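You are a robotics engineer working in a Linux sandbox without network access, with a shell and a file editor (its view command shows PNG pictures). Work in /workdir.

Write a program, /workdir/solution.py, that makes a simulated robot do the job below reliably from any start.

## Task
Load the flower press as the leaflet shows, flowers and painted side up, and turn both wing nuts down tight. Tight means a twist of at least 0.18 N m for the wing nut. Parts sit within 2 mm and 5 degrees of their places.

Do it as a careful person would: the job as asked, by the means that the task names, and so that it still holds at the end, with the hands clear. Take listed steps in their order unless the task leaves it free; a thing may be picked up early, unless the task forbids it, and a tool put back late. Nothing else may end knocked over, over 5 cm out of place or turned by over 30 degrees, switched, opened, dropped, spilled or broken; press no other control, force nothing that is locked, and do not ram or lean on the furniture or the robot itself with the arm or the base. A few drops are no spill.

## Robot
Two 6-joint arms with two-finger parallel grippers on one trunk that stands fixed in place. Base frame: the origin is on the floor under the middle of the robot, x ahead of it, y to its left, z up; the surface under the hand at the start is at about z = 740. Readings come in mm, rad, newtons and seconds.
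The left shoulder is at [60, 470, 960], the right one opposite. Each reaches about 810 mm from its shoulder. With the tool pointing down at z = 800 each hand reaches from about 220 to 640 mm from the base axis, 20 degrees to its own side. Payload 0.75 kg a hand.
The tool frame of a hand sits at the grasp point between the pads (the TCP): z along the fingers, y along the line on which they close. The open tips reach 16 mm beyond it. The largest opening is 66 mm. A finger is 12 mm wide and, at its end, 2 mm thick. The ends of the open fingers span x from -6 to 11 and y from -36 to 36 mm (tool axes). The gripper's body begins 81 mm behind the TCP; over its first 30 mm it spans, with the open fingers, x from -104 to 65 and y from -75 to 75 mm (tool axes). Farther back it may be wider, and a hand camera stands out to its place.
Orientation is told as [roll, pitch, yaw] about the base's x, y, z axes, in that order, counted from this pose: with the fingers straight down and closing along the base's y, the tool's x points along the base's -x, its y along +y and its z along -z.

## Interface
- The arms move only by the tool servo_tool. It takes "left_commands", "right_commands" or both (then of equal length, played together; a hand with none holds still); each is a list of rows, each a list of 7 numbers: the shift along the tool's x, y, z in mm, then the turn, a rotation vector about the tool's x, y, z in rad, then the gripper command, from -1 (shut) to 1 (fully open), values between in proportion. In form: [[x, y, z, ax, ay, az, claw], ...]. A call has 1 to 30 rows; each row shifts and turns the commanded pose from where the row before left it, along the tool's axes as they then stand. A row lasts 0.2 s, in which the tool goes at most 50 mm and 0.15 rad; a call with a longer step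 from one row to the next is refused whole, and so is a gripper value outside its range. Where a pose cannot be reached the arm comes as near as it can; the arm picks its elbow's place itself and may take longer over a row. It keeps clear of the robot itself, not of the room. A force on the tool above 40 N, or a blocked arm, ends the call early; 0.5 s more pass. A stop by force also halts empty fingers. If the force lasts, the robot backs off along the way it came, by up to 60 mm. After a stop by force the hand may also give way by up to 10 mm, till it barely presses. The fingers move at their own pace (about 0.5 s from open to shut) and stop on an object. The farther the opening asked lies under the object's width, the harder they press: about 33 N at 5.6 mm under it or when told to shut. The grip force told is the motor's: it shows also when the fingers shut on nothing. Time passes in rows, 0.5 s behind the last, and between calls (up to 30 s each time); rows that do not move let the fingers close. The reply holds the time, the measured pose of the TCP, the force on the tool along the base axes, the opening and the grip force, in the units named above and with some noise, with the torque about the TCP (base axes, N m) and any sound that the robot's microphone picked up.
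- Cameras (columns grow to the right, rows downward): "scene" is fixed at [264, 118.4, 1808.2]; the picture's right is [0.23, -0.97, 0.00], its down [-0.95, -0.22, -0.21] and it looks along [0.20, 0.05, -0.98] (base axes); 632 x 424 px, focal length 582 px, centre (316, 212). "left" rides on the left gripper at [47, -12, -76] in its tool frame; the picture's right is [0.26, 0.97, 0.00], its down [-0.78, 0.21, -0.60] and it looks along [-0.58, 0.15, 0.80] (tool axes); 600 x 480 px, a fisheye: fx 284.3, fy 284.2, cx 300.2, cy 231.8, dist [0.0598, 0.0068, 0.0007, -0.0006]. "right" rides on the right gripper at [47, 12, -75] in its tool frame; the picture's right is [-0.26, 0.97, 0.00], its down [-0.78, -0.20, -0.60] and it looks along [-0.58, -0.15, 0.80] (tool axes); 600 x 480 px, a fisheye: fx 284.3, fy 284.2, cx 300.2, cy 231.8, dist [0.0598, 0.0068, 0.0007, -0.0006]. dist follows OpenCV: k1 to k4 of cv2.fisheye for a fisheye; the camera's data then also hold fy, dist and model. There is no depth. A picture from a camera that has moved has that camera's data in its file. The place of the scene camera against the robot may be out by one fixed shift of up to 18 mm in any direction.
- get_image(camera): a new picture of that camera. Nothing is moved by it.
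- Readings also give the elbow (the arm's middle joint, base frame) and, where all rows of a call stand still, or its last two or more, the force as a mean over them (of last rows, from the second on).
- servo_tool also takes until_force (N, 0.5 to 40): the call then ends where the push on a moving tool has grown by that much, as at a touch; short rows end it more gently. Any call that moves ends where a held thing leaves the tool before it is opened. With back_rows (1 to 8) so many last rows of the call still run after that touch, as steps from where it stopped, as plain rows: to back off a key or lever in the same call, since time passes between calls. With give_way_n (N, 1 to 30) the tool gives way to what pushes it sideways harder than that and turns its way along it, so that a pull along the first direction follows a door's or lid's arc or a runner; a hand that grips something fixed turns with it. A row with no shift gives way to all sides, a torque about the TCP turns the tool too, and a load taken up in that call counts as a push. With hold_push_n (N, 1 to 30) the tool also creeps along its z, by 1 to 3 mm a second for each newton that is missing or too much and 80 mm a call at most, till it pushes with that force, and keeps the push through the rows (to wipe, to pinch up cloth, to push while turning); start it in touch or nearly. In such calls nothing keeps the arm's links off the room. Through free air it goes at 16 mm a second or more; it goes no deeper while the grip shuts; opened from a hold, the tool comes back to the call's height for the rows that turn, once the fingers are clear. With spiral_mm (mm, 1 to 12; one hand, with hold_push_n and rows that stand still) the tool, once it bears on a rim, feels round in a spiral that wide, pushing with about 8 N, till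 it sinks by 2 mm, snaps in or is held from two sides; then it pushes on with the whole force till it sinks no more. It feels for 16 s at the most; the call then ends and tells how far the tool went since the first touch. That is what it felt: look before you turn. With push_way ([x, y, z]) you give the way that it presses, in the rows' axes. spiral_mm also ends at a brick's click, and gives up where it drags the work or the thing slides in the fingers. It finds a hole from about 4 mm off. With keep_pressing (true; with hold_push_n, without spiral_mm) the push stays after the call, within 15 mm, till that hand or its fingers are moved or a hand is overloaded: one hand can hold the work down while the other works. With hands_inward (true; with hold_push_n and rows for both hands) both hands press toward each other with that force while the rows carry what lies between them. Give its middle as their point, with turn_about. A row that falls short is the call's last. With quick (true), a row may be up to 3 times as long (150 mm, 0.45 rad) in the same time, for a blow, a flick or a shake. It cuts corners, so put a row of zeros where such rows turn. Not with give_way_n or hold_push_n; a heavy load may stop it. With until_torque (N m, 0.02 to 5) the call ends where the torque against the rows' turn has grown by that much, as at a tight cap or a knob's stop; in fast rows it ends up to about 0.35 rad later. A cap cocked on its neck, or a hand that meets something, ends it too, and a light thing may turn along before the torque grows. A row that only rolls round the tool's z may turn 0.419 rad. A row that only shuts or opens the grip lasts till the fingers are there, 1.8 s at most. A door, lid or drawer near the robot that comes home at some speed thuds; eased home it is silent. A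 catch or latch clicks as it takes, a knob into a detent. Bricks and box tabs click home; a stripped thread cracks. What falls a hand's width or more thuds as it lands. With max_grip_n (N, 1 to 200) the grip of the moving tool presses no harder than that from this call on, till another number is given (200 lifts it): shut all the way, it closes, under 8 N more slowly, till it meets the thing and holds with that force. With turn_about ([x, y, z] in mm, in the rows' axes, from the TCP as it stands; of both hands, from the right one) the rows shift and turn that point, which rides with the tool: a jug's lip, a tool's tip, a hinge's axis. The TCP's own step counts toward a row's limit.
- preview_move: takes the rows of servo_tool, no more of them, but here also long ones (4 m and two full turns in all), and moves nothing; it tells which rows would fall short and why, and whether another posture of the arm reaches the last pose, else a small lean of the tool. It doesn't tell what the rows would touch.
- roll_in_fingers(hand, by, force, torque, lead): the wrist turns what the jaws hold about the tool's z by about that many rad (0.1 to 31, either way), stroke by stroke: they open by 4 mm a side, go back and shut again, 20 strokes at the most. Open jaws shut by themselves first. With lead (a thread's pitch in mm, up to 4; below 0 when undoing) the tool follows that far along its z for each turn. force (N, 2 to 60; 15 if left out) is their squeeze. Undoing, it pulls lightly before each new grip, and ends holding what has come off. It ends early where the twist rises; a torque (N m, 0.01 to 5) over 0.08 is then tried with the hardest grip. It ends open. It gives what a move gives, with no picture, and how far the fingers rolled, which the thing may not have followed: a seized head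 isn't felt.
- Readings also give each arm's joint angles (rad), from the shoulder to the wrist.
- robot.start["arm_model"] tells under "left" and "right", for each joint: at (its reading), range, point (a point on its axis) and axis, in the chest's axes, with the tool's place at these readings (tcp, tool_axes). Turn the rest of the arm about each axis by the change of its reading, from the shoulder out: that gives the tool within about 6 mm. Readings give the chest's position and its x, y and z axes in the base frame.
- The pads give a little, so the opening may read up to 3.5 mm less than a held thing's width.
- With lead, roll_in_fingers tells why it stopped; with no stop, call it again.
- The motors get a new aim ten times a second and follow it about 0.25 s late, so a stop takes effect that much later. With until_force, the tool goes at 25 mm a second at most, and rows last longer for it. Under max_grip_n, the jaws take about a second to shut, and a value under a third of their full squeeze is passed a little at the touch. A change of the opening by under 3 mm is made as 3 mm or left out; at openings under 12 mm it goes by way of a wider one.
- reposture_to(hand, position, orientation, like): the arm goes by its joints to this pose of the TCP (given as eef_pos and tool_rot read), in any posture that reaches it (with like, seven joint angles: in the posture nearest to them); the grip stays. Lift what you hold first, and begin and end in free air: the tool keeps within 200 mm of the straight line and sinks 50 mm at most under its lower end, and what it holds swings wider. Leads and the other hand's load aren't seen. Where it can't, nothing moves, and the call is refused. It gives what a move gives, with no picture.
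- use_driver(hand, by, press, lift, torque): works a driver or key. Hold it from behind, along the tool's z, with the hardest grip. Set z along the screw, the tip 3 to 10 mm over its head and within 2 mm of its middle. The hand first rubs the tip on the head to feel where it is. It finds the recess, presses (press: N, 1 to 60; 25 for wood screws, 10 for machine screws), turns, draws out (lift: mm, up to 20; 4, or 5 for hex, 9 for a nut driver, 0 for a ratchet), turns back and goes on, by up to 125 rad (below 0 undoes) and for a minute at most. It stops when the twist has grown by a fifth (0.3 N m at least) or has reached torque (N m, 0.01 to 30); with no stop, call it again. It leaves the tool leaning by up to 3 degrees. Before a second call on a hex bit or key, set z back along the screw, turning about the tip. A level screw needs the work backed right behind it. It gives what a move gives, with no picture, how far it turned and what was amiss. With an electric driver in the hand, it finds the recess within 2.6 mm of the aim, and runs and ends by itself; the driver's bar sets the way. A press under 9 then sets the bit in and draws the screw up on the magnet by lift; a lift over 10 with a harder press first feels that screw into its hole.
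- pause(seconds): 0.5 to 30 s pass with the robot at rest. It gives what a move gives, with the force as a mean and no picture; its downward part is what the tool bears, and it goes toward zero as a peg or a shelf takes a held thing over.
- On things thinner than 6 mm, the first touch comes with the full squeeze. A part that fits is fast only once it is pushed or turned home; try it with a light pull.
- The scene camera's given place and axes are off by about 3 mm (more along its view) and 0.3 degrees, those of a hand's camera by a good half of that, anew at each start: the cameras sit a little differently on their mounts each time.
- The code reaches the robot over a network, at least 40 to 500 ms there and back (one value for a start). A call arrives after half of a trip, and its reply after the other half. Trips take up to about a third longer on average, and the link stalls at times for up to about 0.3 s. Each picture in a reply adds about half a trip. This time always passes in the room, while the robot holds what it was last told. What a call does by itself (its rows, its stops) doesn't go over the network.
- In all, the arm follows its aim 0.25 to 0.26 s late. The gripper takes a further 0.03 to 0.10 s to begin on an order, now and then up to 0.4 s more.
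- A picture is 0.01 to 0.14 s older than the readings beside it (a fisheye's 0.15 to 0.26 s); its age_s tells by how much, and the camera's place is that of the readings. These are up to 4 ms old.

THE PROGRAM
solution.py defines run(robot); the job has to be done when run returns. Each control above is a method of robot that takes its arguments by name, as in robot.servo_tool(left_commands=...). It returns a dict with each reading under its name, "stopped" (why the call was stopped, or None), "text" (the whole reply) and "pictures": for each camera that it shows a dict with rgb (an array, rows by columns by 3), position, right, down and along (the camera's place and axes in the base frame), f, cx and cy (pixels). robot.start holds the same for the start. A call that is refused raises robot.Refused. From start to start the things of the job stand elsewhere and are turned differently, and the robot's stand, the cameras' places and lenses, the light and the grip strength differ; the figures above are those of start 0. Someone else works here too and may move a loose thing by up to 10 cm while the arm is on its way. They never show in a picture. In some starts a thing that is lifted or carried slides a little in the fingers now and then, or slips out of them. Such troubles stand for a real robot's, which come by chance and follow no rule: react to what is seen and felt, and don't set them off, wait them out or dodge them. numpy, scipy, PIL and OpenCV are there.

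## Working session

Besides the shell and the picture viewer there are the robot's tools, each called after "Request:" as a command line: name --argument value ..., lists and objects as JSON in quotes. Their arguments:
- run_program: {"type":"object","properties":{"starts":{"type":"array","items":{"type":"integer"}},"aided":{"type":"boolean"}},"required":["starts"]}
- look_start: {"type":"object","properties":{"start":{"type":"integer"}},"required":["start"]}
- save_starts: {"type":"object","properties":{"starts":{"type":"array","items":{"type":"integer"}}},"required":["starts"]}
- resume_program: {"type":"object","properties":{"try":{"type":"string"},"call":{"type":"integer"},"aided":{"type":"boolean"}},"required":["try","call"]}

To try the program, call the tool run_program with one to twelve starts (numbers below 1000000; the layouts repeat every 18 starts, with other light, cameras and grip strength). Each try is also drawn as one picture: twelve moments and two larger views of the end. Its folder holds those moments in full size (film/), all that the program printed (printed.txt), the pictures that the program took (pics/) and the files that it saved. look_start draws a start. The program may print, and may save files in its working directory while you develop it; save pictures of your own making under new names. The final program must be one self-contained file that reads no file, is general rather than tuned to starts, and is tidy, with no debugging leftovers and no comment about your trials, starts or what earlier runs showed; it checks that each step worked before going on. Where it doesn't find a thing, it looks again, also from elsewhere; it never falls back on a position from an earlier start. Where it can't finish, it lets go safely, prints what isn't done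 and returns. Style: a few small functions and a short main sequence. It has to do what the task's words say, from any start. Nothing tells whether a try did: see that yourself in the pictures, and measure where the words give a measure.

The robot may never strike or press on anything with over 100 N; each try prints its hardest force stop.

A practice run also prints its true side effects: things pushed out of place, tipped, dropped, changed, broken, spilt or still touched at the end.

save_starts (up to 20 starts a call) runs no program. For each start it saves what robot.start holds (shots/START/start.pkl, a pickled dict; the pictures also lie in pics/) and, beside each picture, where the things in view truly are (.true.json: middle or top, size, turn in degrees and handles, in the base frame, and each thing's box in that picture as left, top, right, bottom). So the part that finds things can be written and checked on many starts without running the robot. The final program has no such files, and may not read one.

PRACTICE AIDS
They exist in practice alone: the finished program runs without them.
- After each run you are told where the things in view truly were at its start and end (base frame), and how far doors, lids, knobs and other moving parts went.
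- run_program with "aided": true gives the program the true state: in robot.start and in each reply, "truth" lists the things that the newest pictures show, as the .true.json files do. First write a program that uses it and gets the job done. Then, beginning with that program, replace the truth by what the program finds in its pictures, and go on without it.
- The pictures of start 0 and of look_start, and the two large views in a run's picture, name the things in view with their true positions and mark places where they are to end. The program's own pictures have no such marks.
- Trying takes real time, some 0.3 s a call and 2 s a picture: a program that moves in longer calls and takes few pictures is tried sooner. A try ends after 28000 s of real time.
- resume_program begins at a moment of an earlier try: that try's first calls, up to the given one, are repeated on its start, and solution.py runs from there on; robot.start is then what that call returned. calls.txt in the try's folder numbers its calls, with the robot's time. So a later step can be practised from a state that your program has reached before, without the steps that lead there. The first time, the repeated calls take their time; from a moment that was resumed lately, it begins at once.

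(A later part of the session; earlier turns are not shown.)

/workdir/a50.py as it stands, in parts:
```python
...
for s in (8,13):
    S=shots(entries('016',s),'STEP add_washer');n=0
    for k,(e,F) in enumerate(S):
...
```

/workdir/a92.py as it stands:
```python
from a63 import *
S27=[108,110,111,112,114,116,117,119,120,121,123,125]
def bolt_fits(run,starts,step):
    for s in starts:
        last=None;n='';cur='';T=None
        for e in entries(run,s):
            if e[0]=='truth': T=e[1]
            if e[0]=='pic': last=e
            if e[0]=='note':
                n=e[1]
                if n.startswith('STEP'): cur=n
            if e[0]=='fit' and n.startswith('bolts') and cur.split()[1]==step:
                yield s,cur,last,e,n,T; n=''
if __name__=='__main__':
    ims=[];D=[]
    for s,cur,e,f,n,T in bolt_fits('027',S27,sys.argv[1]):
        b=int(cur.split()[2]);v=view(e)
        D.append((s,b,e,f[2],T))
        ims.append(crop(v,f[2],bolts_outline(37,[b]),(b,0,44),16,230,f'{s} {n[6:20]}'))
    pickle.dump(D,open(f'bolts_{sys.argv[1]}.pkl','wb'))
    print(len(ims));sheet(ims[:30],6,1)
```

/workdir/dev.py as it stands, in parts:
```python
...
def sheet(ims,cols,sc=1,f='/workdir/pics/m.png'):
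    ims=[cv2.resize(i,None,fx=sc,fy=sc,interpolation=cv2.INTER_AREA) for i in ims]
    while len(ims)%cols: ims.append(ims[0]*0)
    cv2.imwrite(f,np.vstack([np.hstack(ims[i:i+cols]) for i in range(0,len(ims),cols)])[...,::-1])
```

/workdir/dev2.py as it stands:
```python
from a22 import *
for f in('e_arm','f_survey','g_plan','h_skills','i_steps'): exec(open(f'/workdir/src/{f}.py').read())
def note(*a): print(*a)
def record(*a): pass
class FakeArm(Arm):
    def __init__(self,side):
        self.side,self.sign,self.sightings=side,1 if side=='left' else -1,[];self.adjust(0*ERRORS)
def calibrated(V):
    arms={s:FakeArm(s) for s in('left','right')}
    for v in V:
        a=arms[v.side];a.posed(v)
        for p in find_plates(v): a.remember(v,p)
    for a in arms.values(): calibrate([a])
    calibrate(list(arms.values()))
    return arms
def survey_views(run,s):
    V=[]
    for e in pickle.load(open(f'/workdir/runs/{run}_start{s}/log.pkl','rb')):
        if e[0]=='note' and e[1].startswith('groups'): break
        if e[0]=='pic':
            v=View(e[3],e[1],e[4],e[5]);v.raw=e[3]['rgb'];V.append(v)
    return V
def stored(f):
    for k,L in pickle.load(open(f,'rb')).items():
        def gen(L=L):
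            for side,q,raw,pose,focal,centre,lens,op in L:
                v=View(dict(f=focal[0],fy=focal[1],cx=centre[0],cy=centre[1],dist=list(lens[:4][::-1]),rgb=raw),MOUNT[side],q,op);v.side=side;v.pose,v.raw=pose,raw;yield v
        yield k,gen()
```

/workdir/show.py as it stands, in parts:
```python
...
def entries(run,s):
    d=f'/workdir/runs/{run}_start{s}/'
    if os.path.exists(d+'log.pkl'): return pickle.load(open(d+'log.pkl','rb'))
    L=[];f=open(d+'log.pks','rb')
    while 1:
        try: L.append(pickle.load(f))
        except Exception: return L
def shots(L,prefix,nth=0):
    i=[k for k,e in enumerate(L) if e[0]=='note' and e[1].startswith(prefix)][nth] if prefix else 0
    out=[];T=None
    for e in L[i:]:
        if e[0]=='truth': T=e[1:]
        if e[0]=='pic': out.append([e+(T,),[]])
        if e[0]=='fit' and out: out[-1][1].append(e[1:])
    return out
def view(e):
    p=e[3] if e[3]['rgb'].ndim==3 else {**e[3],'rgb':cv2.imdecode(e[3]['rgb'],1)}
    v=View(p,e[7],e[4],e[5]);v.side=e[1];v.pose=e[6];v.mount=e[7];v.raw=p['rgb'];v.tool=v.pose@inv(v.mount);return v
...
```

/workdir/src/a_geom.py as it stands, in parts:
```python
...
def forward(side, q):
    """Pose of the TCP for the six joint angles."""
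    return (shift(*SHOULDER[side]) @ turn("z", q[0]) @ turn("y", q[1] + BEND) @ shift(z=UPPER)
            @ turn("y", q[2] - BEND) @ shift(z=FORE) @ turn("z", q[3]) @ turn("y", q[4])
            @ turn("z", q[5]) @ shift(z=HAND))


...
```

View /workdir/pics/m.png

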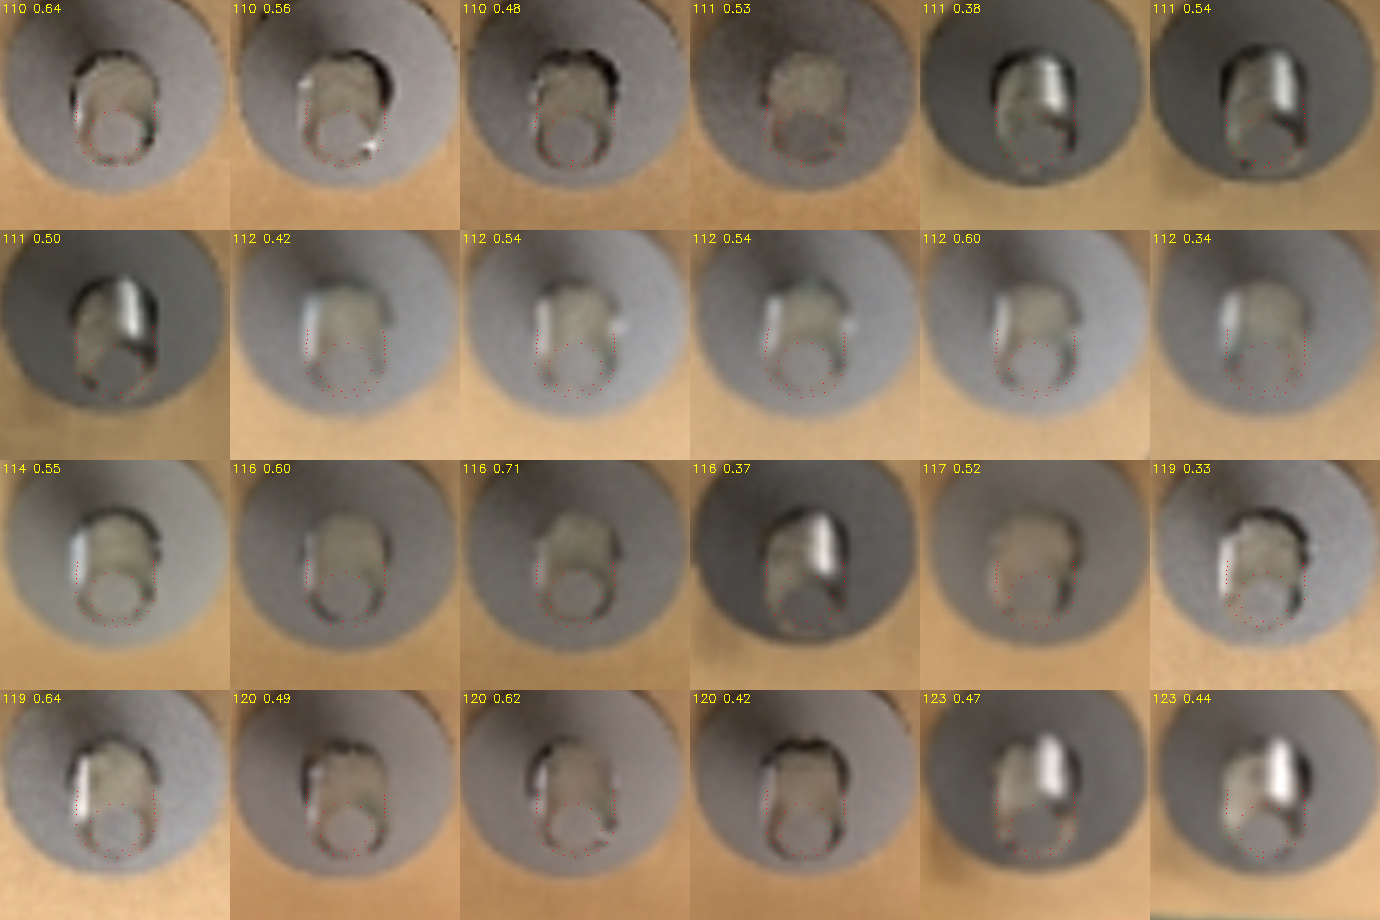

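```bash
cd /workdir && for s in 108 110 111 112 114 116 117 119 120 121 123 125; do echo "=== $s"; awk '/STEP add_washer/{f=1} /STEP start_nut/{f=0} f' runs/027_start$s/notes.txt | grep -E "^(bolts|SUNK|TROUBLE|stopped|seated|width|STEP)" | sed -e 's/; the commanded pose.*//' -e 's/np.float64//g' -e 's/STEP add_washer/\nW/' -e 's/SUNK washer/S/' -e 's/ t [0-9.]* call/ @/'  -e 's/\(bolts \[ *[^ ]* *[^ ]*\).*/\1]/' -e 's/\(S \[[^]]*\]\).*/\1/' -e 's/  */ /g' | cut -c1-90 | tr '\n' ';' | sed 's/;;/\n/g' | head -8; echo; done
```

```text
=== 108
;W -70 @ 674;bolts [ 0.05 -0.02];S [2.42];S [2.47];S [4.57];seated [ 1.7 -4.05 -0.01] 0.25 0.5;seated [ 2.81 -3.43 0.07] 0.25 0.54;seated [-2.4 -4.15 0.01] 0.23 0.42;TROUBLE the washer does not lie around its bolt
W -70 @ 1027;seated [ 0.4 -5.12 0.1 ] 0.32 0.33;bolts [-2.7 -0.69];TROUBLE the washer is not where it was
W -70 @ 1327;seated [ 2.94 -4.14 0. ] 0.23 0.67;bolts [ 0.33 -0.26];S [3.87];seated [ 2.47 -3.44 -0.07] 0.38 0.71;seated [ 1.57 -4.9 -0.03] 0.29 0.54;seated [-2.47 -4.38 -0.05] 0.31 0.54;TROUBLE the washer does not lie around its bolt
W -70 @ 1672;seated [-1.61 -5.02 0.09] 0.28 0.54;TROUBLE found no way to take a washer
W -70 @ 1956;seated [ 0.66 -3.56 -0.1 ] 0.27 0.46;bolts [ 0.43 -0.59];S [6.];seated [-2.5 -4.18 -0.01] 0.27 0.62;seated [ 0.55 -5.49 -0.02] 0.31 0.25;seated [-5.52 0.1 0.09] 0.29 0.17;TROUBLE the washer does not lie around its bolt
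W -70 @ 2293;seated [ 4.09 4.16 -0.02] 0.21 0.29;bolts [ 0.17 -0.16];stopped right stopped in row 6 (right hand): the force on the tool passed its limit at 40 ;TROUBLE the hand was stopped on its way to the washer;
=== 110
;W -70 @ 540;bolts [ 1.16 -0.89];S [0.17];S [5.53];seated [ 0.48 -1.06 -0.05] 0.83 1.0
W 70 @ 574;bolts [-0.01 -0.24];S [5.45];seated [ 0.55 -0.4 -0.03] 0.81 1.0;
=== 111
;W -70 @ 730;bolts [ 0.82 -1.02];S [6.37];seated [ 1.07 -0.69 -0.08] 0.83 1.0
W 70 @ 759;bolts [-1.67 -1.13];S [7.17];seated [-0.82 -0.8 -0.14] 0.83 1.0;
=== 112
;W -70 @ 624;bolts [-0.11 -0.12];S [-0.03];S [0.77];S [8.72];seated [-0.06 -0.21 -0.22] 0.83 1.0
W 70 @ 668;bolts [ 0.19 0.09];S [5.86];seated [ 1.46 0.12 -0.11] 0.83 1.0;
=== 114
;W -70 @ 696;bolts [ 0.83 -0.3];S [5.78];seated [-0.23 -1.07 -0.08] 0.83 1.0
W 70 @ 729;bolts [ 0.72 -0.76];S [6.49];seated [ 0.96 -1.01 -0.13] 0.83 1.0;
=== 116
;W -70 @ 516;bolts [ 0.91 -0.51];S [5.81];seated [ 0.6 0.11 -0.14] 0.83 1.0
W 70 @ 549;bolts [ 0.12 -0.24];S [5.36];seated [ 2.42 -0.54 -0.09] 0.83 1.0;
=== 117
;W -70 @ 704;bolts [ 0.17 -0.14];S [3.82];seated [-1.01 0.14 -0.17] 0.83 1.0
W 70 @ 741;bolts [-0.32 -0.84];S [6.86];seated [-0.27 -0.36 -0.19] 0.83 1.0;
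=== 119
;W -70 @ 532;bolts [ 0.35 -0.34];S [7.13];seated [-0.01 -1.15 0.01] 0.83 1.0
W 70 @ 569;bolts [-0.2 -0.96];TROUBLE the washer is not where it was
W 70 @ 627;seated [-5.43 1.03 0.12] 0.18 0.21;bolts [ 0.63 -0.82];S [4.34];seated [ 0.89 -0.78 -0.15] 0.83 1.0;
=== 120
;W -70 @ 752;bolts [ 0.5 -0.88];S [6.29];seated [ 1.27 -1.03 0.05] 0.83 1.0
W 70 @ 789;bolts [ 1.1 -0.82];S [6.59];seated [ 3.39 -0.45 0.04] 0.83 1.0;
=== 121
;W -70 @ 440;bolts [ 0.1 0.1];TROUBLE the washer is not where it was
W -70 @ 502;seated [-5.53 0.64 0.08] 0.36 0.25;bolts [0.17 0.21];S [8.02];seated [ 0.14 0.05 -0.24] 0.75 1.0
W 70 @ 543;bolts [ 0.02 0.08];TROUBLE the washer is not where it was
W 70 @ 600;seated [-4.96 1.37 0.08] 0.18 0.21;bolts [ 1.32 0.35];width 0.0;TROUBLE the fingers missed the washer
W 70 @ 683;seated [ 5.58 -0.12 0.1 ] 0.28 0.21;bolts [-0.13 0.28];width 0.0;TROUBLE the fingers missed the washer
W 70 @ 756;seated [-4.39 3.91 0.03] 0.2 0.21;bolts [ 1.26 0.29];width 0.0;TROUBLE the fingers missed the washer
W 70 @ 825;seated [-0.86 -5.31 0.12] 0.19 0.21;bolts [ 1.16 0.29];width 0.0;TROUBLE the fingers missed the washer
W 70 @ 892;seated [-2.42 -5.08 0.09] 0.19 0.17;bolts [-0.43 0.1];width 0.0;TROUBLE the fingers missed the washer;
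=== 123
;W -70 @ 668;bolts [ 1.01 -0.94];S [5.21];seated [ 0.95 -1.03 -0.18] 0.83 1.0
W 70 @ 706;bolts [ 0.87 -0.94];S [1.85];S [4.87];seated [ 2.32 -2.72 0.3 ] 0.56 1.0;seated [ 0.95 -1.73 -0.2 ] 0.83 1.0;
=== 125
;W -70 @ 912;bolts [ 0.76 -1.01];S [4.66];seated [ 1.11 -0.92 -0.02] 0.83 1.0
W 70 @ 952;bolts [-0.99 -0.59];TROUBLE the washer is not where it was;stopped left None ["left hand out of reach, approached as far as the arm can: row 3 (row 3;TROUBLE the arm was stopped on its way
W 70 @ 1097;seated [-3.71 -3.95 0.01] 0.23 0.21;bolts [ 0.98 -0.35];TROUBLE the washer is not where it was
W 70 @ 1168;seated [-1.58 5.03 0.03] 0.19 0.25;bolts [ 0.74 -0.63];S [5.96];seated [ 1.1 -0.44 -0.08] 0.83 1.0;
```

```bash
cd /workdir && python a92.py add_washer
```

```text
36
```

View /workdir/pics/m.png

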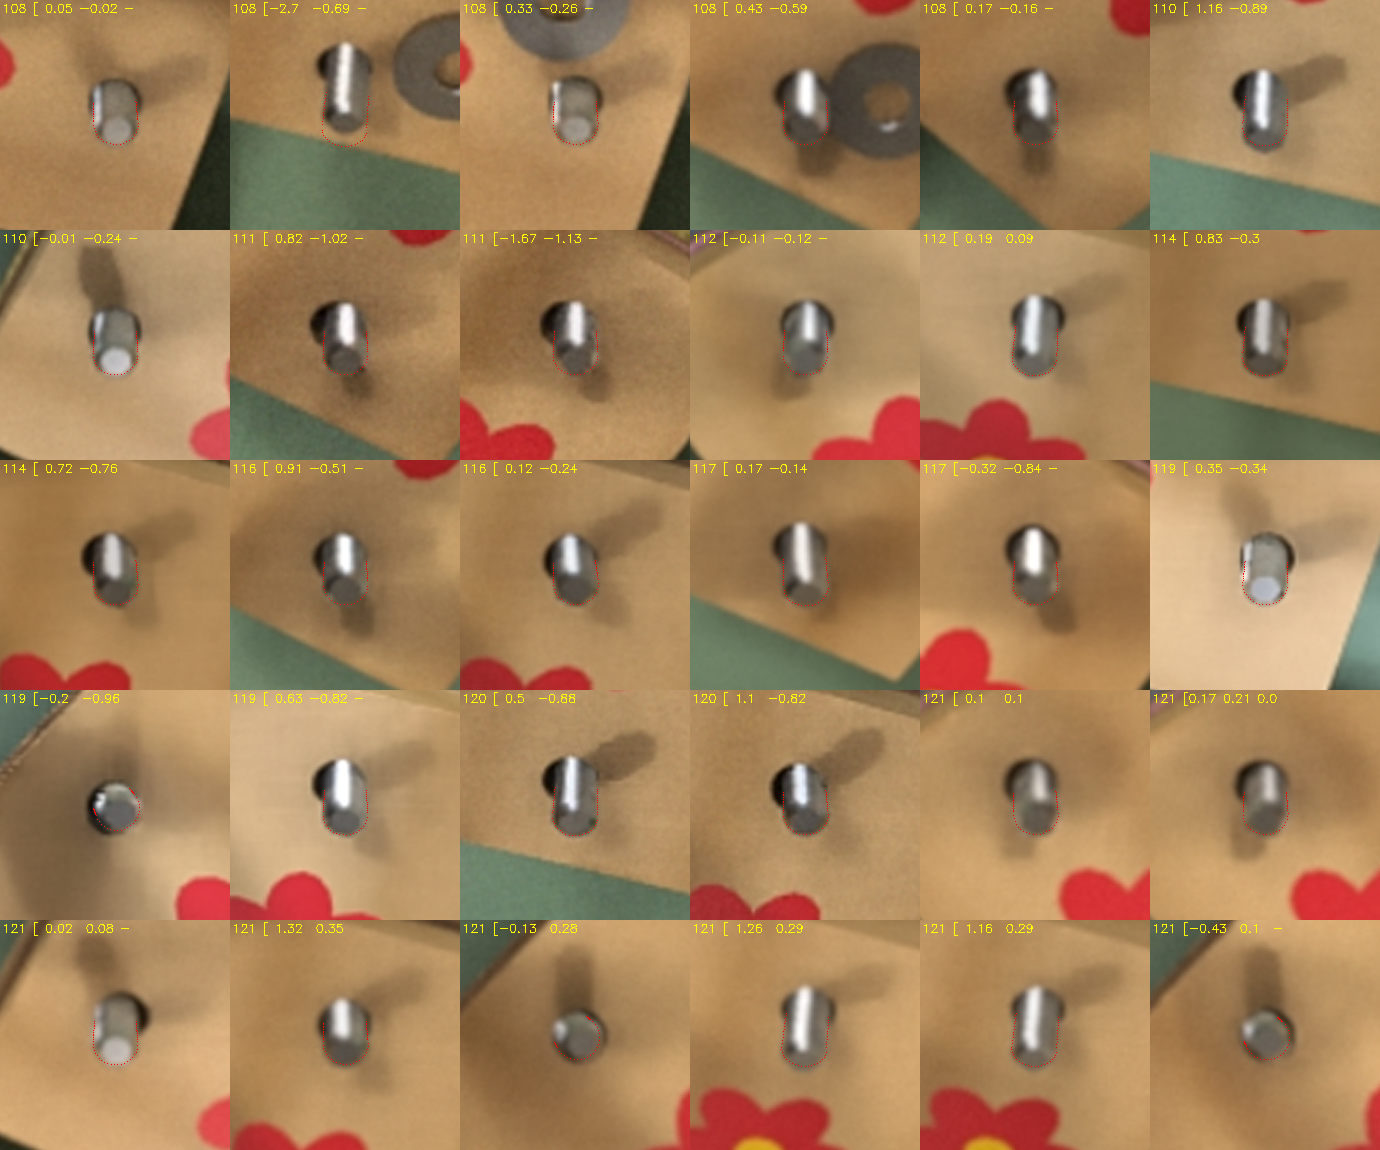

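```bash
cd /workdir && awk '/STEP add_washer/{f=1} f' runs/027_start108/notes.txt | grep -v "^small" | sed -e 's/np.float64//g' -e 's/  */ /g' | cut -c1-170 | head -58; grep calibrated runs/027_start108/notes.txt | tail -1; python show.py 027 108 'STEP add_washer' 0 '[2,3,4,5,6,7,8,9,10]' 180 130 420 340 1.9 3
```

```text
STEP add_washer -70 t 1462.2 call 674
plan ('left', 'washer', array([345., 98., 756.]), 0.0, (2.7), array([253., -65., 798.]))
press [ 0.39 -0.35 -0.09 0.68 1.06 4.18] 0.82
press [ 0.74 -1.26 2.63 1.71 0.93 3.76] 0.8
bolts [ 0.05 -0.02 -0.01 0.11 -0.07 0.17]
refit washer [-0.34 -0.13 -0.15 1.1 -6.11 -0.02] 0.85
refit washer [-0.28 -0.03 -0. 0.4 -1.53 0.01] 0.79
at grasp [ 0.17 0.15 0.46 -2.98 4.86 -1.21]
in hand washer [ 0.34 0.45 0.02 -0.55 -6.32 -0.02] 0.68 16.7 [ 2.62 0.27 10.57]
in hand washer [ 0.01 -0.13 -0.01 -2. -5.61 -0.04] 0.66 16.7 [ 2.63 0.15 10.56]
lined up 12 [ 0.26 -0.49] [11.75]
in hand washer [-0.75 -0.01 0.04 -0.03 25.32 0.01] 0.47 16.7 [ 1.87 0.13 10.59]
SUNK washer [2.42] 0.015 [4.0, -8.3, 0.6]
in hand washer [ 0.12 0.13 0.03 1.32 29.85 -0.02] 0.53 16.7 [ 1.98 0.26 10.64]
SUNK washer [2.47] 0.026 [3.7, -9.5, 8.2]
in hand washer [ -1.03 0.36 -0.03 -2.39 -19.89 0.03] 0.49 16.6 [ 0.95 0.62 10.6 ]
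SUNK washer [4.57] 0.036 [-6.1, 19.1, 2.0]
press [-1.06 1.51 0.05 1.3 1.67 -4.71] 0.75
seated [ 1.7 -4.05 -0.01] 0.25 0.5
press [ 0.23 -0.46 0.2 1.31 2.46 -0.47] 0.73
seated [ 2.81 -3.43 0.07] 0.25 0.54
press [-0.31 -0.29 -0.51 1.77 1.88 1.25] 0.72
seated [-2.4 -4.15 0.01] 0.23 0.42
TROUBLE the washer does not lie around its bolt
groups {'washer': 1} [('base', 0.89, 254.0, 5.0, 754.0), ('nut', 0.72, 279.0, 195.0, 740.0), ('nut', 0.57, 370.0, -107.0, 740.0), ('washer', 0.81, 440.0, 197.0, 752.0)]
groups {'washer': 1} [('nut', 0.72, 279.0, 195.0, 740.0), ('nut', 0.57, 370.0, -107.0, 740.0), ('washer', 0.81, 440.0, 197.0, 752.0), ('base', 0.9, 253.0, 5.0, 754.0)]
groups {'washer': 1} [('nut', 0.72, 279.0, 195.0, 740.0), ('nut', 0.57, 370.0, -107.0, 740.0), ('washer', 0.81, 440.0, 197.0, 752.0), ('base', 0.9, 253.0, 5.0, 754.0)]
STEP add_washer -70 t 2273.8 call 1027
press [-0.11 -0.4 -0.23 0.37 -0.56 -1.02] 0.88
seated [ 0.4 -5.12 0.1 ] 0.32 0.33
plan ('left', 'washer', array([440., 197., 752.]), 1.7777777777777777, (7.5), array([253., -65., 798.]))
press [ 0.91 0.29 0.01 2.06 -0.56 3.73] 0.79
press [-0.03 0.01 0.33 0. 0.69 12.52] 0.76
bolts [-2.7 -0.69 -0.01 0.02 -0.01 0.04]
refit washer [ 0.27 -0.22 -0.23 -23.07 7.51 -16.68] 0.5
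refit washer [-0.07 -0.39 0.17 1.08 4.99 0.77] 0.41
TROUBLE the washer is not where it was
groups {'washer': 1} [('base', 0.88, 254.0, 5.0, 754.0), ('nut', 0.58, 280.0, 196.0, 740.0), ('nut', 0.68, 370.0, -106.0, 740.0), ('washer', 0.64, 441.0, 199.0, 750.0)]
groups {'washer': 1} [('nut', 0.58, 280.0, 196.0, 740.0), ('nut', 0.68, 370.0, -106.0, 740.0), ('washer', 0.64, 441.0, 199.0, 750.0), ('base', 0.89, 253.0, 5.0, 754.0)]
groups {'washer': 1} [('nut', 0.58, 280.0, 196.0, 740.0), ('nut', 0.68, 370.0, -106.0, 740.0), ('washer', 0.64, 441.0, 199.0, 750.0), ('base', 0.89, 253.0, 5.0, 754.0)]
STEP add_washer -70 t 2980.3 call 1327
press [ 0.48 -0.75 -0.63 0.28 -1.05 0.31] 0.61
seated [ 2.94 -4.14 0. ] 0.23 0.67
plan ('left', 'washer', array([441., 199., 750.]), 0.0, (7.2), array([254., -65., 798.]))
press [0.24 0.44 0.03 0.16 0.34 5.78] 0.81
press [-0. -0.28 0.25 1.72 2.81 -4.66] 0.74
bolts [ 0.33 -0.26 -0. 0.05 -0.07 0.07]
refit washer [ -0.6 -1.69 0.61 -17.91 3.29 -23.1 ] 0.72
refit washer [ -0.05 0.32 0.23 -15.61 4.76 -20.26] 0.43
at grasp [ 2.18 1.98 -1.73 -6.03 5.67 3.08]
in hand washer [ 0.28 2.8 -0. -0.89 -52.21 -0.34] 0.53 15.7 [ 0.44 0.74 12.6 ]
in hand washer [ 0.05 0.01 -0.02 -0.54 -92.34 -0.52] 0.49 15.7 [ 0.34 0.76 12.38]
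lined up 3 [0.03 0.07] [5.81]
in hand washer [ 0.38 -0.18 -0.12 -1.54 -63.1 -0.57] 0.47 15.7 [ 0.64 0.58 12.12]
SUNK washer [3.87] 0.015 [-2.9, 6.5, -0.3]
press [-0.24 0.79 -0.1 1.67 0.87 2.42] 0.73
seated [ 2.47 -3.44 -0.07] 0.38 0.71
press [-0.1 -0.34 0.12 1.81 0.69 1.33] 0.8
calibrated 36 8 [-0.4 -0.3 -0.4  0.3 -0.4  0.3 -1.2  1.1 -1.3 -0.8  0.3  0.5 -0.1  0.3  0.2  0.   0.8 -0.6 -0.   0.6  0.6 -0.2  0.3  0.3 -0.3 -2.6 -0.6  0.1  0.1  0.1 -0.3  0.4  0.2 -0.3] [1.08 1.35 2.46]
```

View /workdir/pics/m.png

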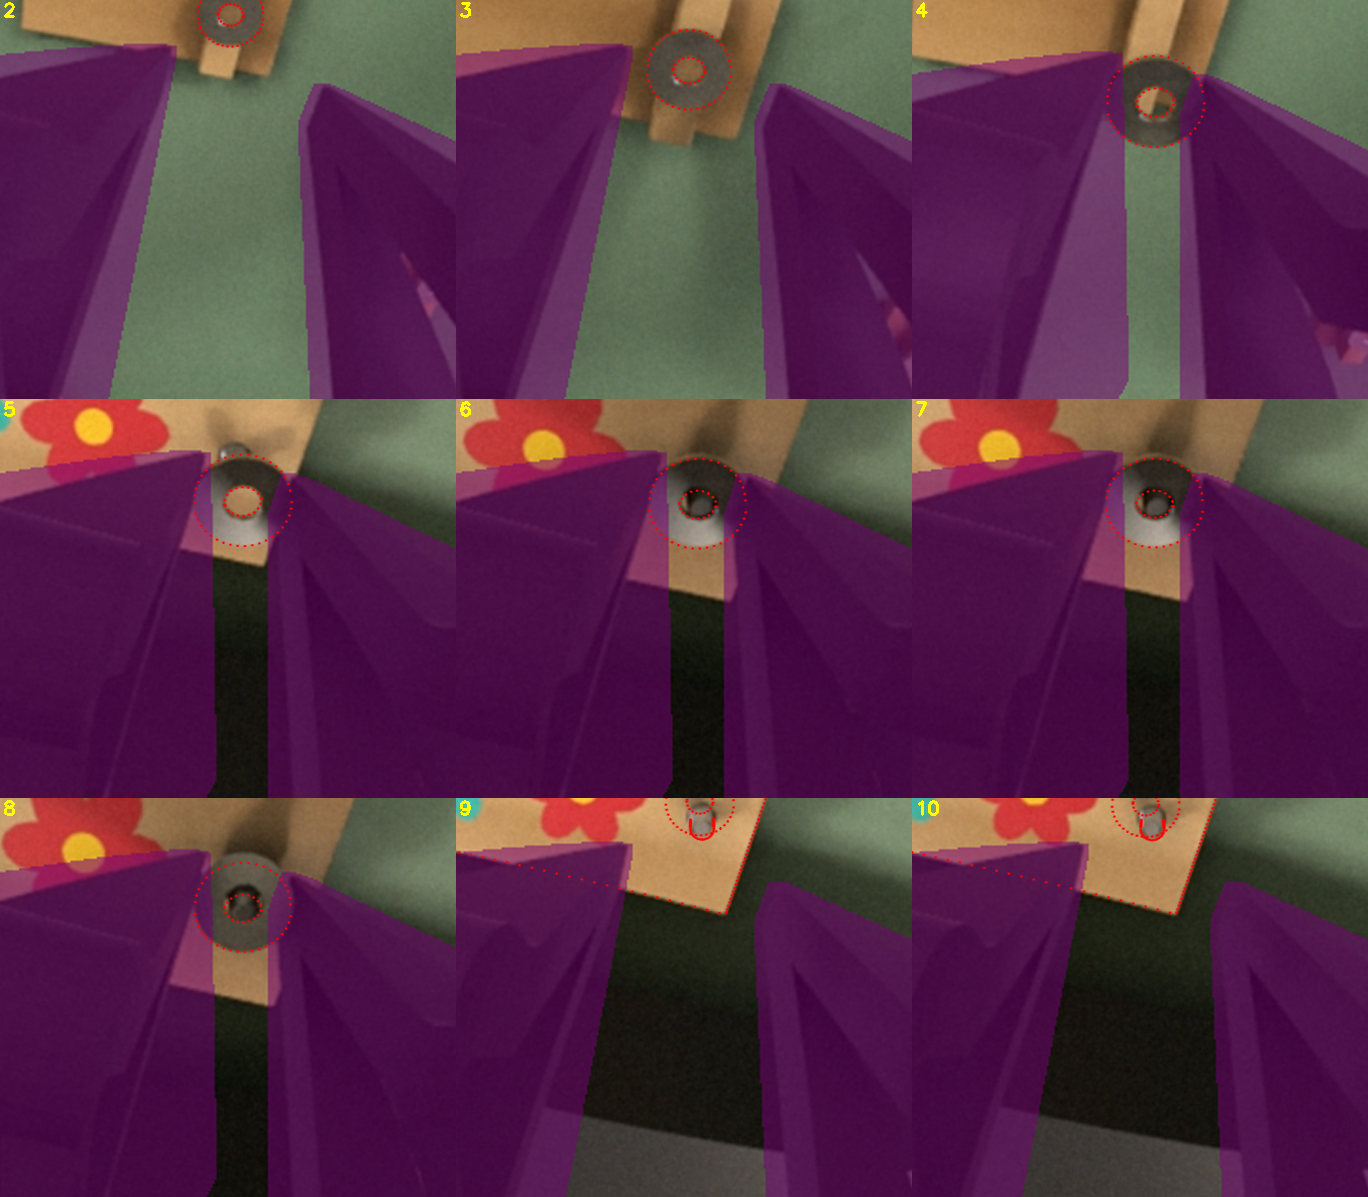

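```bash
cd /workdir && python show.py 027 108 'STEP add_washer' 0 '[1]' 0 0 600 420 2 1; cat > a96.py <<'E'
from a92 import *
import re
for s in S27:
    N=[l for l in open(f'runs/027_start{s}/notes.txt')];out=[];cur=''
    for i,l in enumerate(N):
        if l.startswith('STEP'): cur=l.split()[1:3]
        if l.startswith('bolts'):
            z=float(re.findall(r'-?\d+\.\d*',N[i-1])[2]);out.append(f'{cur[0][4:5] if cur[0]!="add_layer" else ""}{z:.1f}')
    print(s,' '.join(out[:16]))
E
python a96.py
```

```text
108 -0.1 0.6 0.6 1.0 0.3 0.5 0.7 0.2 w2.6 w0.3 w0.2 w-0.4 w-0.3
110 0.4 1.4 0.8 1.0 1.3 1.1 1.0 1.4 w0.2 w1.2 t1.3 t1.1 t1.1 t1.2
111 1.4 0.2 0.1 2.0 2.1 0.3 0.3 0.7 2.1 0.2 w-0.0 w0.3 t0.6 t1.4 t1.2 t1.9
112 0.1 0.1 0.8 0.6 0.6 0.6 0.5 0.6 w0.1 w0.0 t0.1 t0.1 t0.4 t0.1 t0.1
114 -0.0 0.4 0.5 1.2 1.0 0.6 0.6 0.6 0.8 w-0.3 w-0.1 t-0.1 t-0.1 t0.1 t0.2 t0.2
116 -0.4 1.5 1.3 0.5 0.1 0.6 1.8 0.1 1.8 w0.7 w-0.3 t1.8 t1.4 t-0.5
117 0.0 0.9 1.3 1.1 2.1 0.9 0.7 0.6 w-1.0 w0.2 t0.1 t0.2
119 -0.6 0.7 1.1 1.7 1.4 -0.4 1.1 0.1 w0.6 w0.5 w0.7 t0.1 t-0.6
120 0.6 1.0 1.4 1.3 0.8 0.9 0.5 1.4 1.2 w0.5 w0.9 t0.7 t0.5 t0.3 t0.3
121 -1.1 -0.3 1.2 1.0 1.5 -0.9 0.8 -0.2 w0.2 w0.6 w-0.4 w0.4 w0.4 w0.2 w0.4 w0.5
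123 0.7 0.1 0.5 1.9 1.1 -0.2 1.3 -0.1 w0.9 w0.9 t0.5 t0.7
125 -0.3 0.7 0.3 0.2 0.8 0.6 0.6 0.9 w-0.5 w-0.1 w0.3 w0.1 t-0.4 t-0.1 t-0.4 t0.0
```

View /workdir/pics/m.png

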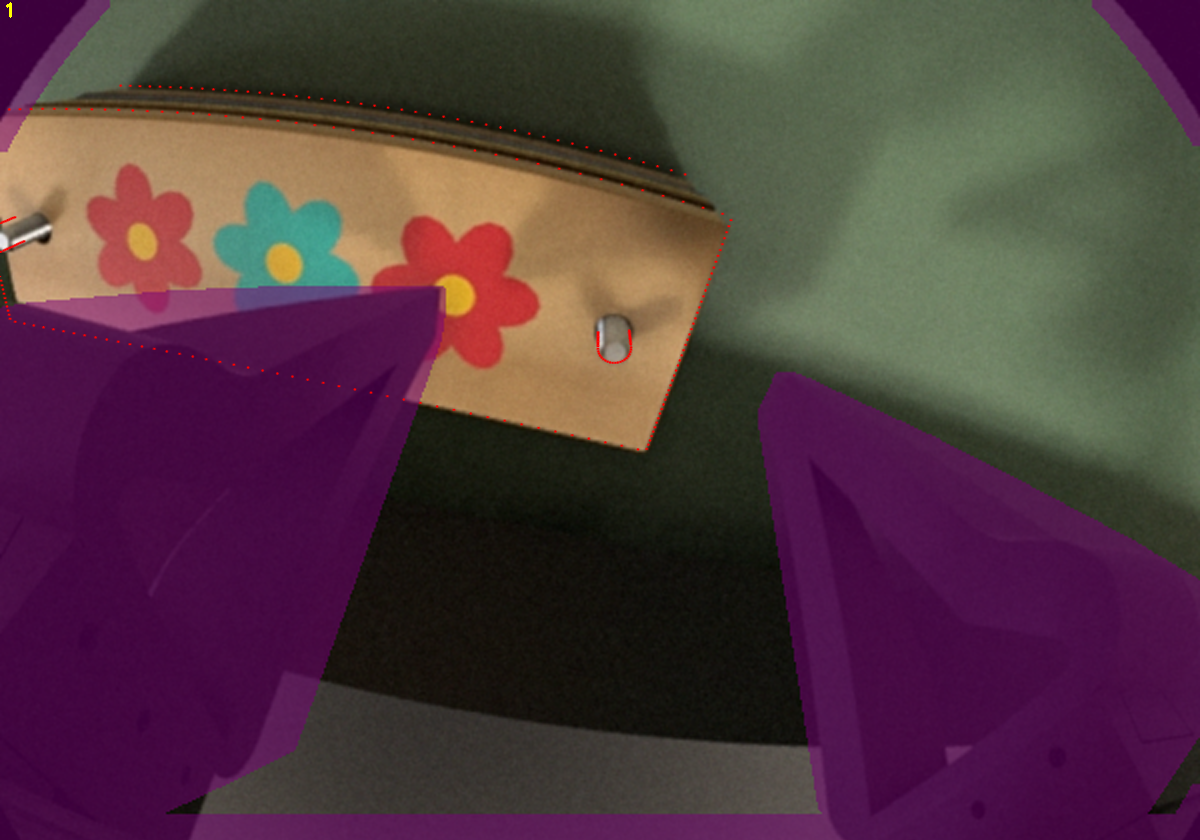

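```bash
cd /workdir && cat > a97.py <<'E'
from a92 import *
def around(run,s,text,nth=0,before=10,after=3):
    L=[e for e in entries(run,s) if e[0] in('note','move','truth')]
    i=[k for k,e in enumerate(L) if e[0]=='note' and text in e[1]][nth]
    for e in L[max(i-before,0):i+after]:
        if e[0]=='note': print('  ',e[1][:170].replace('np.float64',''))
        if e[0]=='move': print('   move',e[1],*(forward(e[1],q)[:3,3].round(1) for q in e[2:5]),'q5',np.round([q[5] for q in e[2:5]],2),e[7])
        if e[0]=='truth': print('   pic call',e[2],[(t['name'][:6],t['centre']) for t in e[1] if t['name'][:4] in ('wing','wash') and 'rest' not in t['name'] and t['size'][0]<40][:4])
if __name__=='__main__':
    a=sys.argv;around(a[1],a[2],a[3],*map(int,a[4:]))
E
python a97.py 027 114 'held thing left' 0 7 3; echo; python a97.py 027 111 'stopped left stopped in row 18' 0 7 3; echo; python a97.py 027 114 'did not come up' 0 12 1; echo; python a97.py 027 121 'missed the washer' 0 10 1;  python a97.py 027 121 'missed the washer' 1 10 1
```

```text
   move right [499.5 -63.3 821.3] [506.3 -65.3 785.3] [506.3 -65.4 785.8] q5 [1.02 1.01 1.01] [12.5, 13.4, -0.3]
   pic call 530 [('washer', [481.0, 147.0, 755.0]), ('washer', [457.0, 49.0, 755.0]), ('wing n', [280.0, -180.0, 749.0]), ('wing n', [378.0, -130.0, 749.0])]
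   refit fern [ 0.14 -0.06 -0.58  1.98  0.41  1.41] 0.92
   move right [506.3 -65.4 785.8] [509.3 -65.5 766.9] [510.1 -65.4 770.7] q5 [1.01 1.01 1.01] [-15.1, -15.1, 0.4]
   move right [510.1 -65.4 770.7] [509.3 -65.5 766.9] [508.6 -66.5 765.3] q5 [1.01 1.01 1.01] [9.9, 10.5, -0.7]
   move right [508.6 -66.5 765.3] [509.3 -65.5 766.9] [509.4 -65.6 768.1] q5 [1.01 1.01 1.01] [9.7, 9.5, 0.2]
   at grasp [-0.35 -0.08 -1.13 -0.26 -0.34  0.71]
   stopped right stopped in row 6 (right hand): the held thing left the tool; the commanded pose is now the measured one []
   move right [509.6 -65.4 768. ] [509.7 -65.5 798. ] [508.4 -65.8 795.5] q5 [1.01 1.   1.  ] [0.7, 1.3, 0.4]
   TROUBLE the fern did not come up

   move left [396.6 177.5 763.2] [395.7 178.5 762.4] [394.6 179.1 761.5] q5 [0.89 0.88 0.89] [-2.5, 1.1, -1.3]
   move left [394.6 179.1 761.5] [395.7 178.5 762.4] [394.9 179.1 762.6] q5 [0.89 0.88 0.89] [2.5, -1.6, -0.7]
   at grasp [ 0.63 -0.79 -0.14  3.95  2.57  0.59]
   move left [395.2 179.  762.9] [395.  178.8 792.9] [396.  178.7 792.9] q5 [0.89 0.88 0.89] [1.6, -0.9, -3.2]
   pic call 1137 [('wing n', [395.0, 176.0, 777.0]), ('wing n', [262.0, -161.0, 746.0])]
   in hand nut [  0.88  -1.16   0.05   0.04 -16.28   0.06] 0.75 32.7 [-0.   -0.28 23.13]
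   move left [396.  178.7 792.9] [395.7 178.4 849.5] [394.8 179.1 851.1] q5 [0.89 0.89 0.89] [-4.1, 3.5, -2.6]
   stopped left stopped in row 18 (left hand): the held thing left the tool; the commanded pose is now the measured one []
   move left [394.8 179.1 851.1] [247.8 -71.1 849.1] [338.5  16.  853.4] q5 [ 0.89 -2.4  -1.05] [6.7, -11.3, 1.5]
   TROUBLE the arm was stopped on its way

   move right [501.  -65.3 851.9] [499.9 -63.6 819.9] [499.5 -63.3 821.3] q5 [1.01 1.02 1.02] [-9.3, -10.0, -0.9]
   pic call 528 [('washer', [481.0, 147.0, 755.0]), ('washer', [457.0, 49.0, 755.0]), ('wing n', [280.0, -180.0, 749.0]), ('wing n', [378.0, -130.0, 749.0])]
   refit fern [ 0.33  0.82  1.17 -5.05 -9.73 -0.21] 0.91
   move right [499.5 -63.3 821.3] [506.3 -65.3 785.3] [506.3 -65.4 785.8] q5 [1.02 1.01 1.01] [12.5, 13.4, -0.3]
   pic call 530 [('washer', [481.0, 147.0, 755.0]), ('washer', [457.0, 49.0, 755.0]), ('wing n', [280.0, -180.0, 749.0]), ('wing n', [378.0, -130.0, 749.0])]
   refit fern [ 0.14 -0.06 -0.58  1.98  0.41  1.41] 0.92
   move right [506.3 -65.4 785.8] [509.3 -65.5 766.9] [510.1 -65.4 770.7] q5 [1.01 1.01 1.01] [-15.1, -15.1, 0.4]
   move right [510.1 -65.4 770.7] [509.3 -65.5 766.9] [508.6 -66.5 765.3] q5 [1.01 1.01 1.01] [9.9, 10.5, -0.7]
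   move right [508.6 -66.5 765.3] [509.3 -65.5 766.9] [509.4 -65.6 768.1] q5 [1.01 1.01 1.01] [9.7, 9.5, 0.2]
   at grasp [-0.35 -0.08 -1.13 -0.26 -0.34  0.71]
   stopped right stopped in row 6 (right hand): the held thing left the tool; the commanded pose is now the measured one []
   move right [509.6 -65.4 768. ] [509.7 -65.5 798. ] [508.4 -65.8 795.5] q5 [1.01 1.   1.  ] [0.7, 1.3, 0.4]
   TROUBLE the fern did not come up

   move left [539.7 141.7 811.1] [538.3 120.2 779.4] [537.8 120.2 778.3] q5 [-1.53 -1.52 -1.52] [3.6, -1.5, 0.0]
   pic call 617 [('washer', [534.0, 101.0, 755.0]), ('washer', [279.0, -75.0, 791.0]), ('wing n', [284.0, -184.0, 749.0]), ('wing n', [390.0, -138.0, 749.0])]
   refit washer [ -1.29   0.17   1.23 -18.05   5.16 -22.92] 0.43
   move left [537.8 120.2 778.3] [538.5 111.1 765.1] [541.6 109.1 775.8] q5 [-1.52 -1.52 -1.53] [-2.4, 2.5, 5.0]
   move left [541.6 109.1 775.8] [538.5 111.1 765.1] [541.8 108.7 775.8] q5 [-1.53 -1.52 -1.51] [2.0, -0.4, 5.3]
   move left [541.8 108.7 775.8] [538.5 111.1 765.1] [542.  108.7 775.4] q5 [-1.51 -1.52 -1.52] [-6.2, 4.2, 8.1]
   move left [542.  108.7 775.4] [538.5 111.1 765.1] [542.4 108.4 775.1] q5 [-1.52 -1.52 -1.52] [-1.9, 2.5, 9.4]
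   move left [542.4 108.4 775.1] [538.5 111.1 765.1] [542.7 107.9 775.1] q5 [-1.52 -1.52 -1.52] [6.0, -2.7, 11.7]
   at grasp [ 8.18 -4.3  -6.21 10.25 17.79  0.51]
   width 0.0
   TROUBLE the fingers missed the washer
   pic call 703 [('washer', [533.0, 66.0, 741.0]), ('wing n', [284.0, -184.0, 749.0]), ('wing n', [390.0, -138.0, 749.0])]
   refit washer [-0.25 -0.25 -0.27 -1.19  0.58 -2.87] 0.66
   move left [525.   60.8 781.1] [527.4  61.3 761. ] [529.4  58.9 769.5] q5 [2.37 2.37 2.37] [-19.5, 17.1, 2.3]
   move left [529.4  58.9 769.5] [527.4  61.3 761. ] [529.4  58.7 765.5] q5 [2.37 2.37 2.37] [18.6, -17.0, 3.5]
   move left [529.4  58.7 765.5] [527.4  61.3 761. ] [528.1  59.8 766.3] q5 [2.37 2.37 2.38] [-10.0, 7.5, 2.4]
   move left [528.1  59.8 766.3] [527.4  61.3 761. ] [528.5  59.7 765.8] q5 [2.38 2.37 2.37] [18.2, -16.3, 5.4]
   move left [528.5  59.7 765.8] [527.4  61.3 761. ] [529.   60.1 765.5] q5 [2.37 2.37 2.37] [-9.9, 9.8, 4.3]
   move left [529.   60.1 765.5] [527.4  61.3 758. ] [529.6  59.4 765.1] q5 [2.37 2.37 2.37] [12.4, -12.5, 9.6]
   at grasp [ 2.74  2.02 -3.73 -5.75  8.45 -1.67]
   width 0.0
   TROUBLE the fingers missed the washer
```

```bash
cd /workdir && cat > a98.py <<'E'
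from a92 import *
def at(run,s,calls):
    out={}
    for e,F in shots(entries(run,s),''):
        if e[-1][1] in calls: out[e[-1][1]]=(e,F)
    return out
if __name__=='__main__':
    ims=[]
    for s,calls in eval(sys.argv[2]):
        for c,(e,F) in at(sys.argv[1],s,calls).items():
            x0,y0,x1,y1,z=eval(sys.argv[3])
            im=cv2.resize(view(e).raw[y0:y1,x0:x1],None,fx=z,fy=z,interpolation=cv2.INTER_CUBIC);cv2.putText(im,f'{s} {c}',(3,16),0,.6,(255,255,0),2);ims.append(im)
    sheet(ims,int(sys.argv[4]),1)
E
python a97.py 027 114 'held thing left' 1 8 3; python a98.py 027 '[(121,[703,701]),(111,[1137]),(114,[790,789,788,787,786,785])]' '(190,110,410,300,2.2)' 3
```

```text
   pic call 779 [('washer', [268.0, 76.0, 791.0]), ('washer', [274.0, -64.0, 791.0]), ('wing n', [280.0, -180.0, 749.0]), ('wing n', [378.0, -130.0, 749.0])]
   refit nut [-0.14 -0.09 -0.   -0.75 -1.32  0.08] 0.62
   move right [ 378.6 -129.   780.6] [ 378.1 -128.7  762.9] [ 377.3 -128.8  762.7] q5 [1.66 1.66 1.66] [-6.6, -7.4, -0.5]
   at grasp [ 0.54 -0.68  0.21  4.6   1.41  1.7 ]
   move right [ 377.6 -128.5  763. ] [ 377.7 -128.7  793. ] [ 376.9 -129.5  790.3] q5 [1.66 1.66 1.66] [3.2, 3.4, -1.9]
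   pic call 783 [('washer', [268.0, 76.0, 791.0]), ('washer', [274.0, -64.0, 791.0]), ('wing n', [280.0, -180.0, 749.0]), ('wing n', [377.0, -131.0, 776.0])]
   in hand nut [ 0.06 -0.6  -0.14  0.14 -4.52  0.02] 0.76 32.6 [-0.56  0.18 22.63]
   move right [ 376.9 -129.5  790.3] [ 377.2 -129.8  849.9] [ 377.3 -129.7  848.6] q5 [1.66 1.66 1.66] [5.2, 6.0, -1.3]
   stopped right stopped in row 17 (right hand): the held thing left the tool; the commanded pose is now the measured one []
   move right [ 377.3 -129.7  848.6] [273.1 -65.3 850.1] [273.1 -65.2 851.8] q5 [ 1.66 -2.4  -2.4 ] [-2.0, -5.0, -1.6]
   TROUBLE the arm was stopped on its way
```

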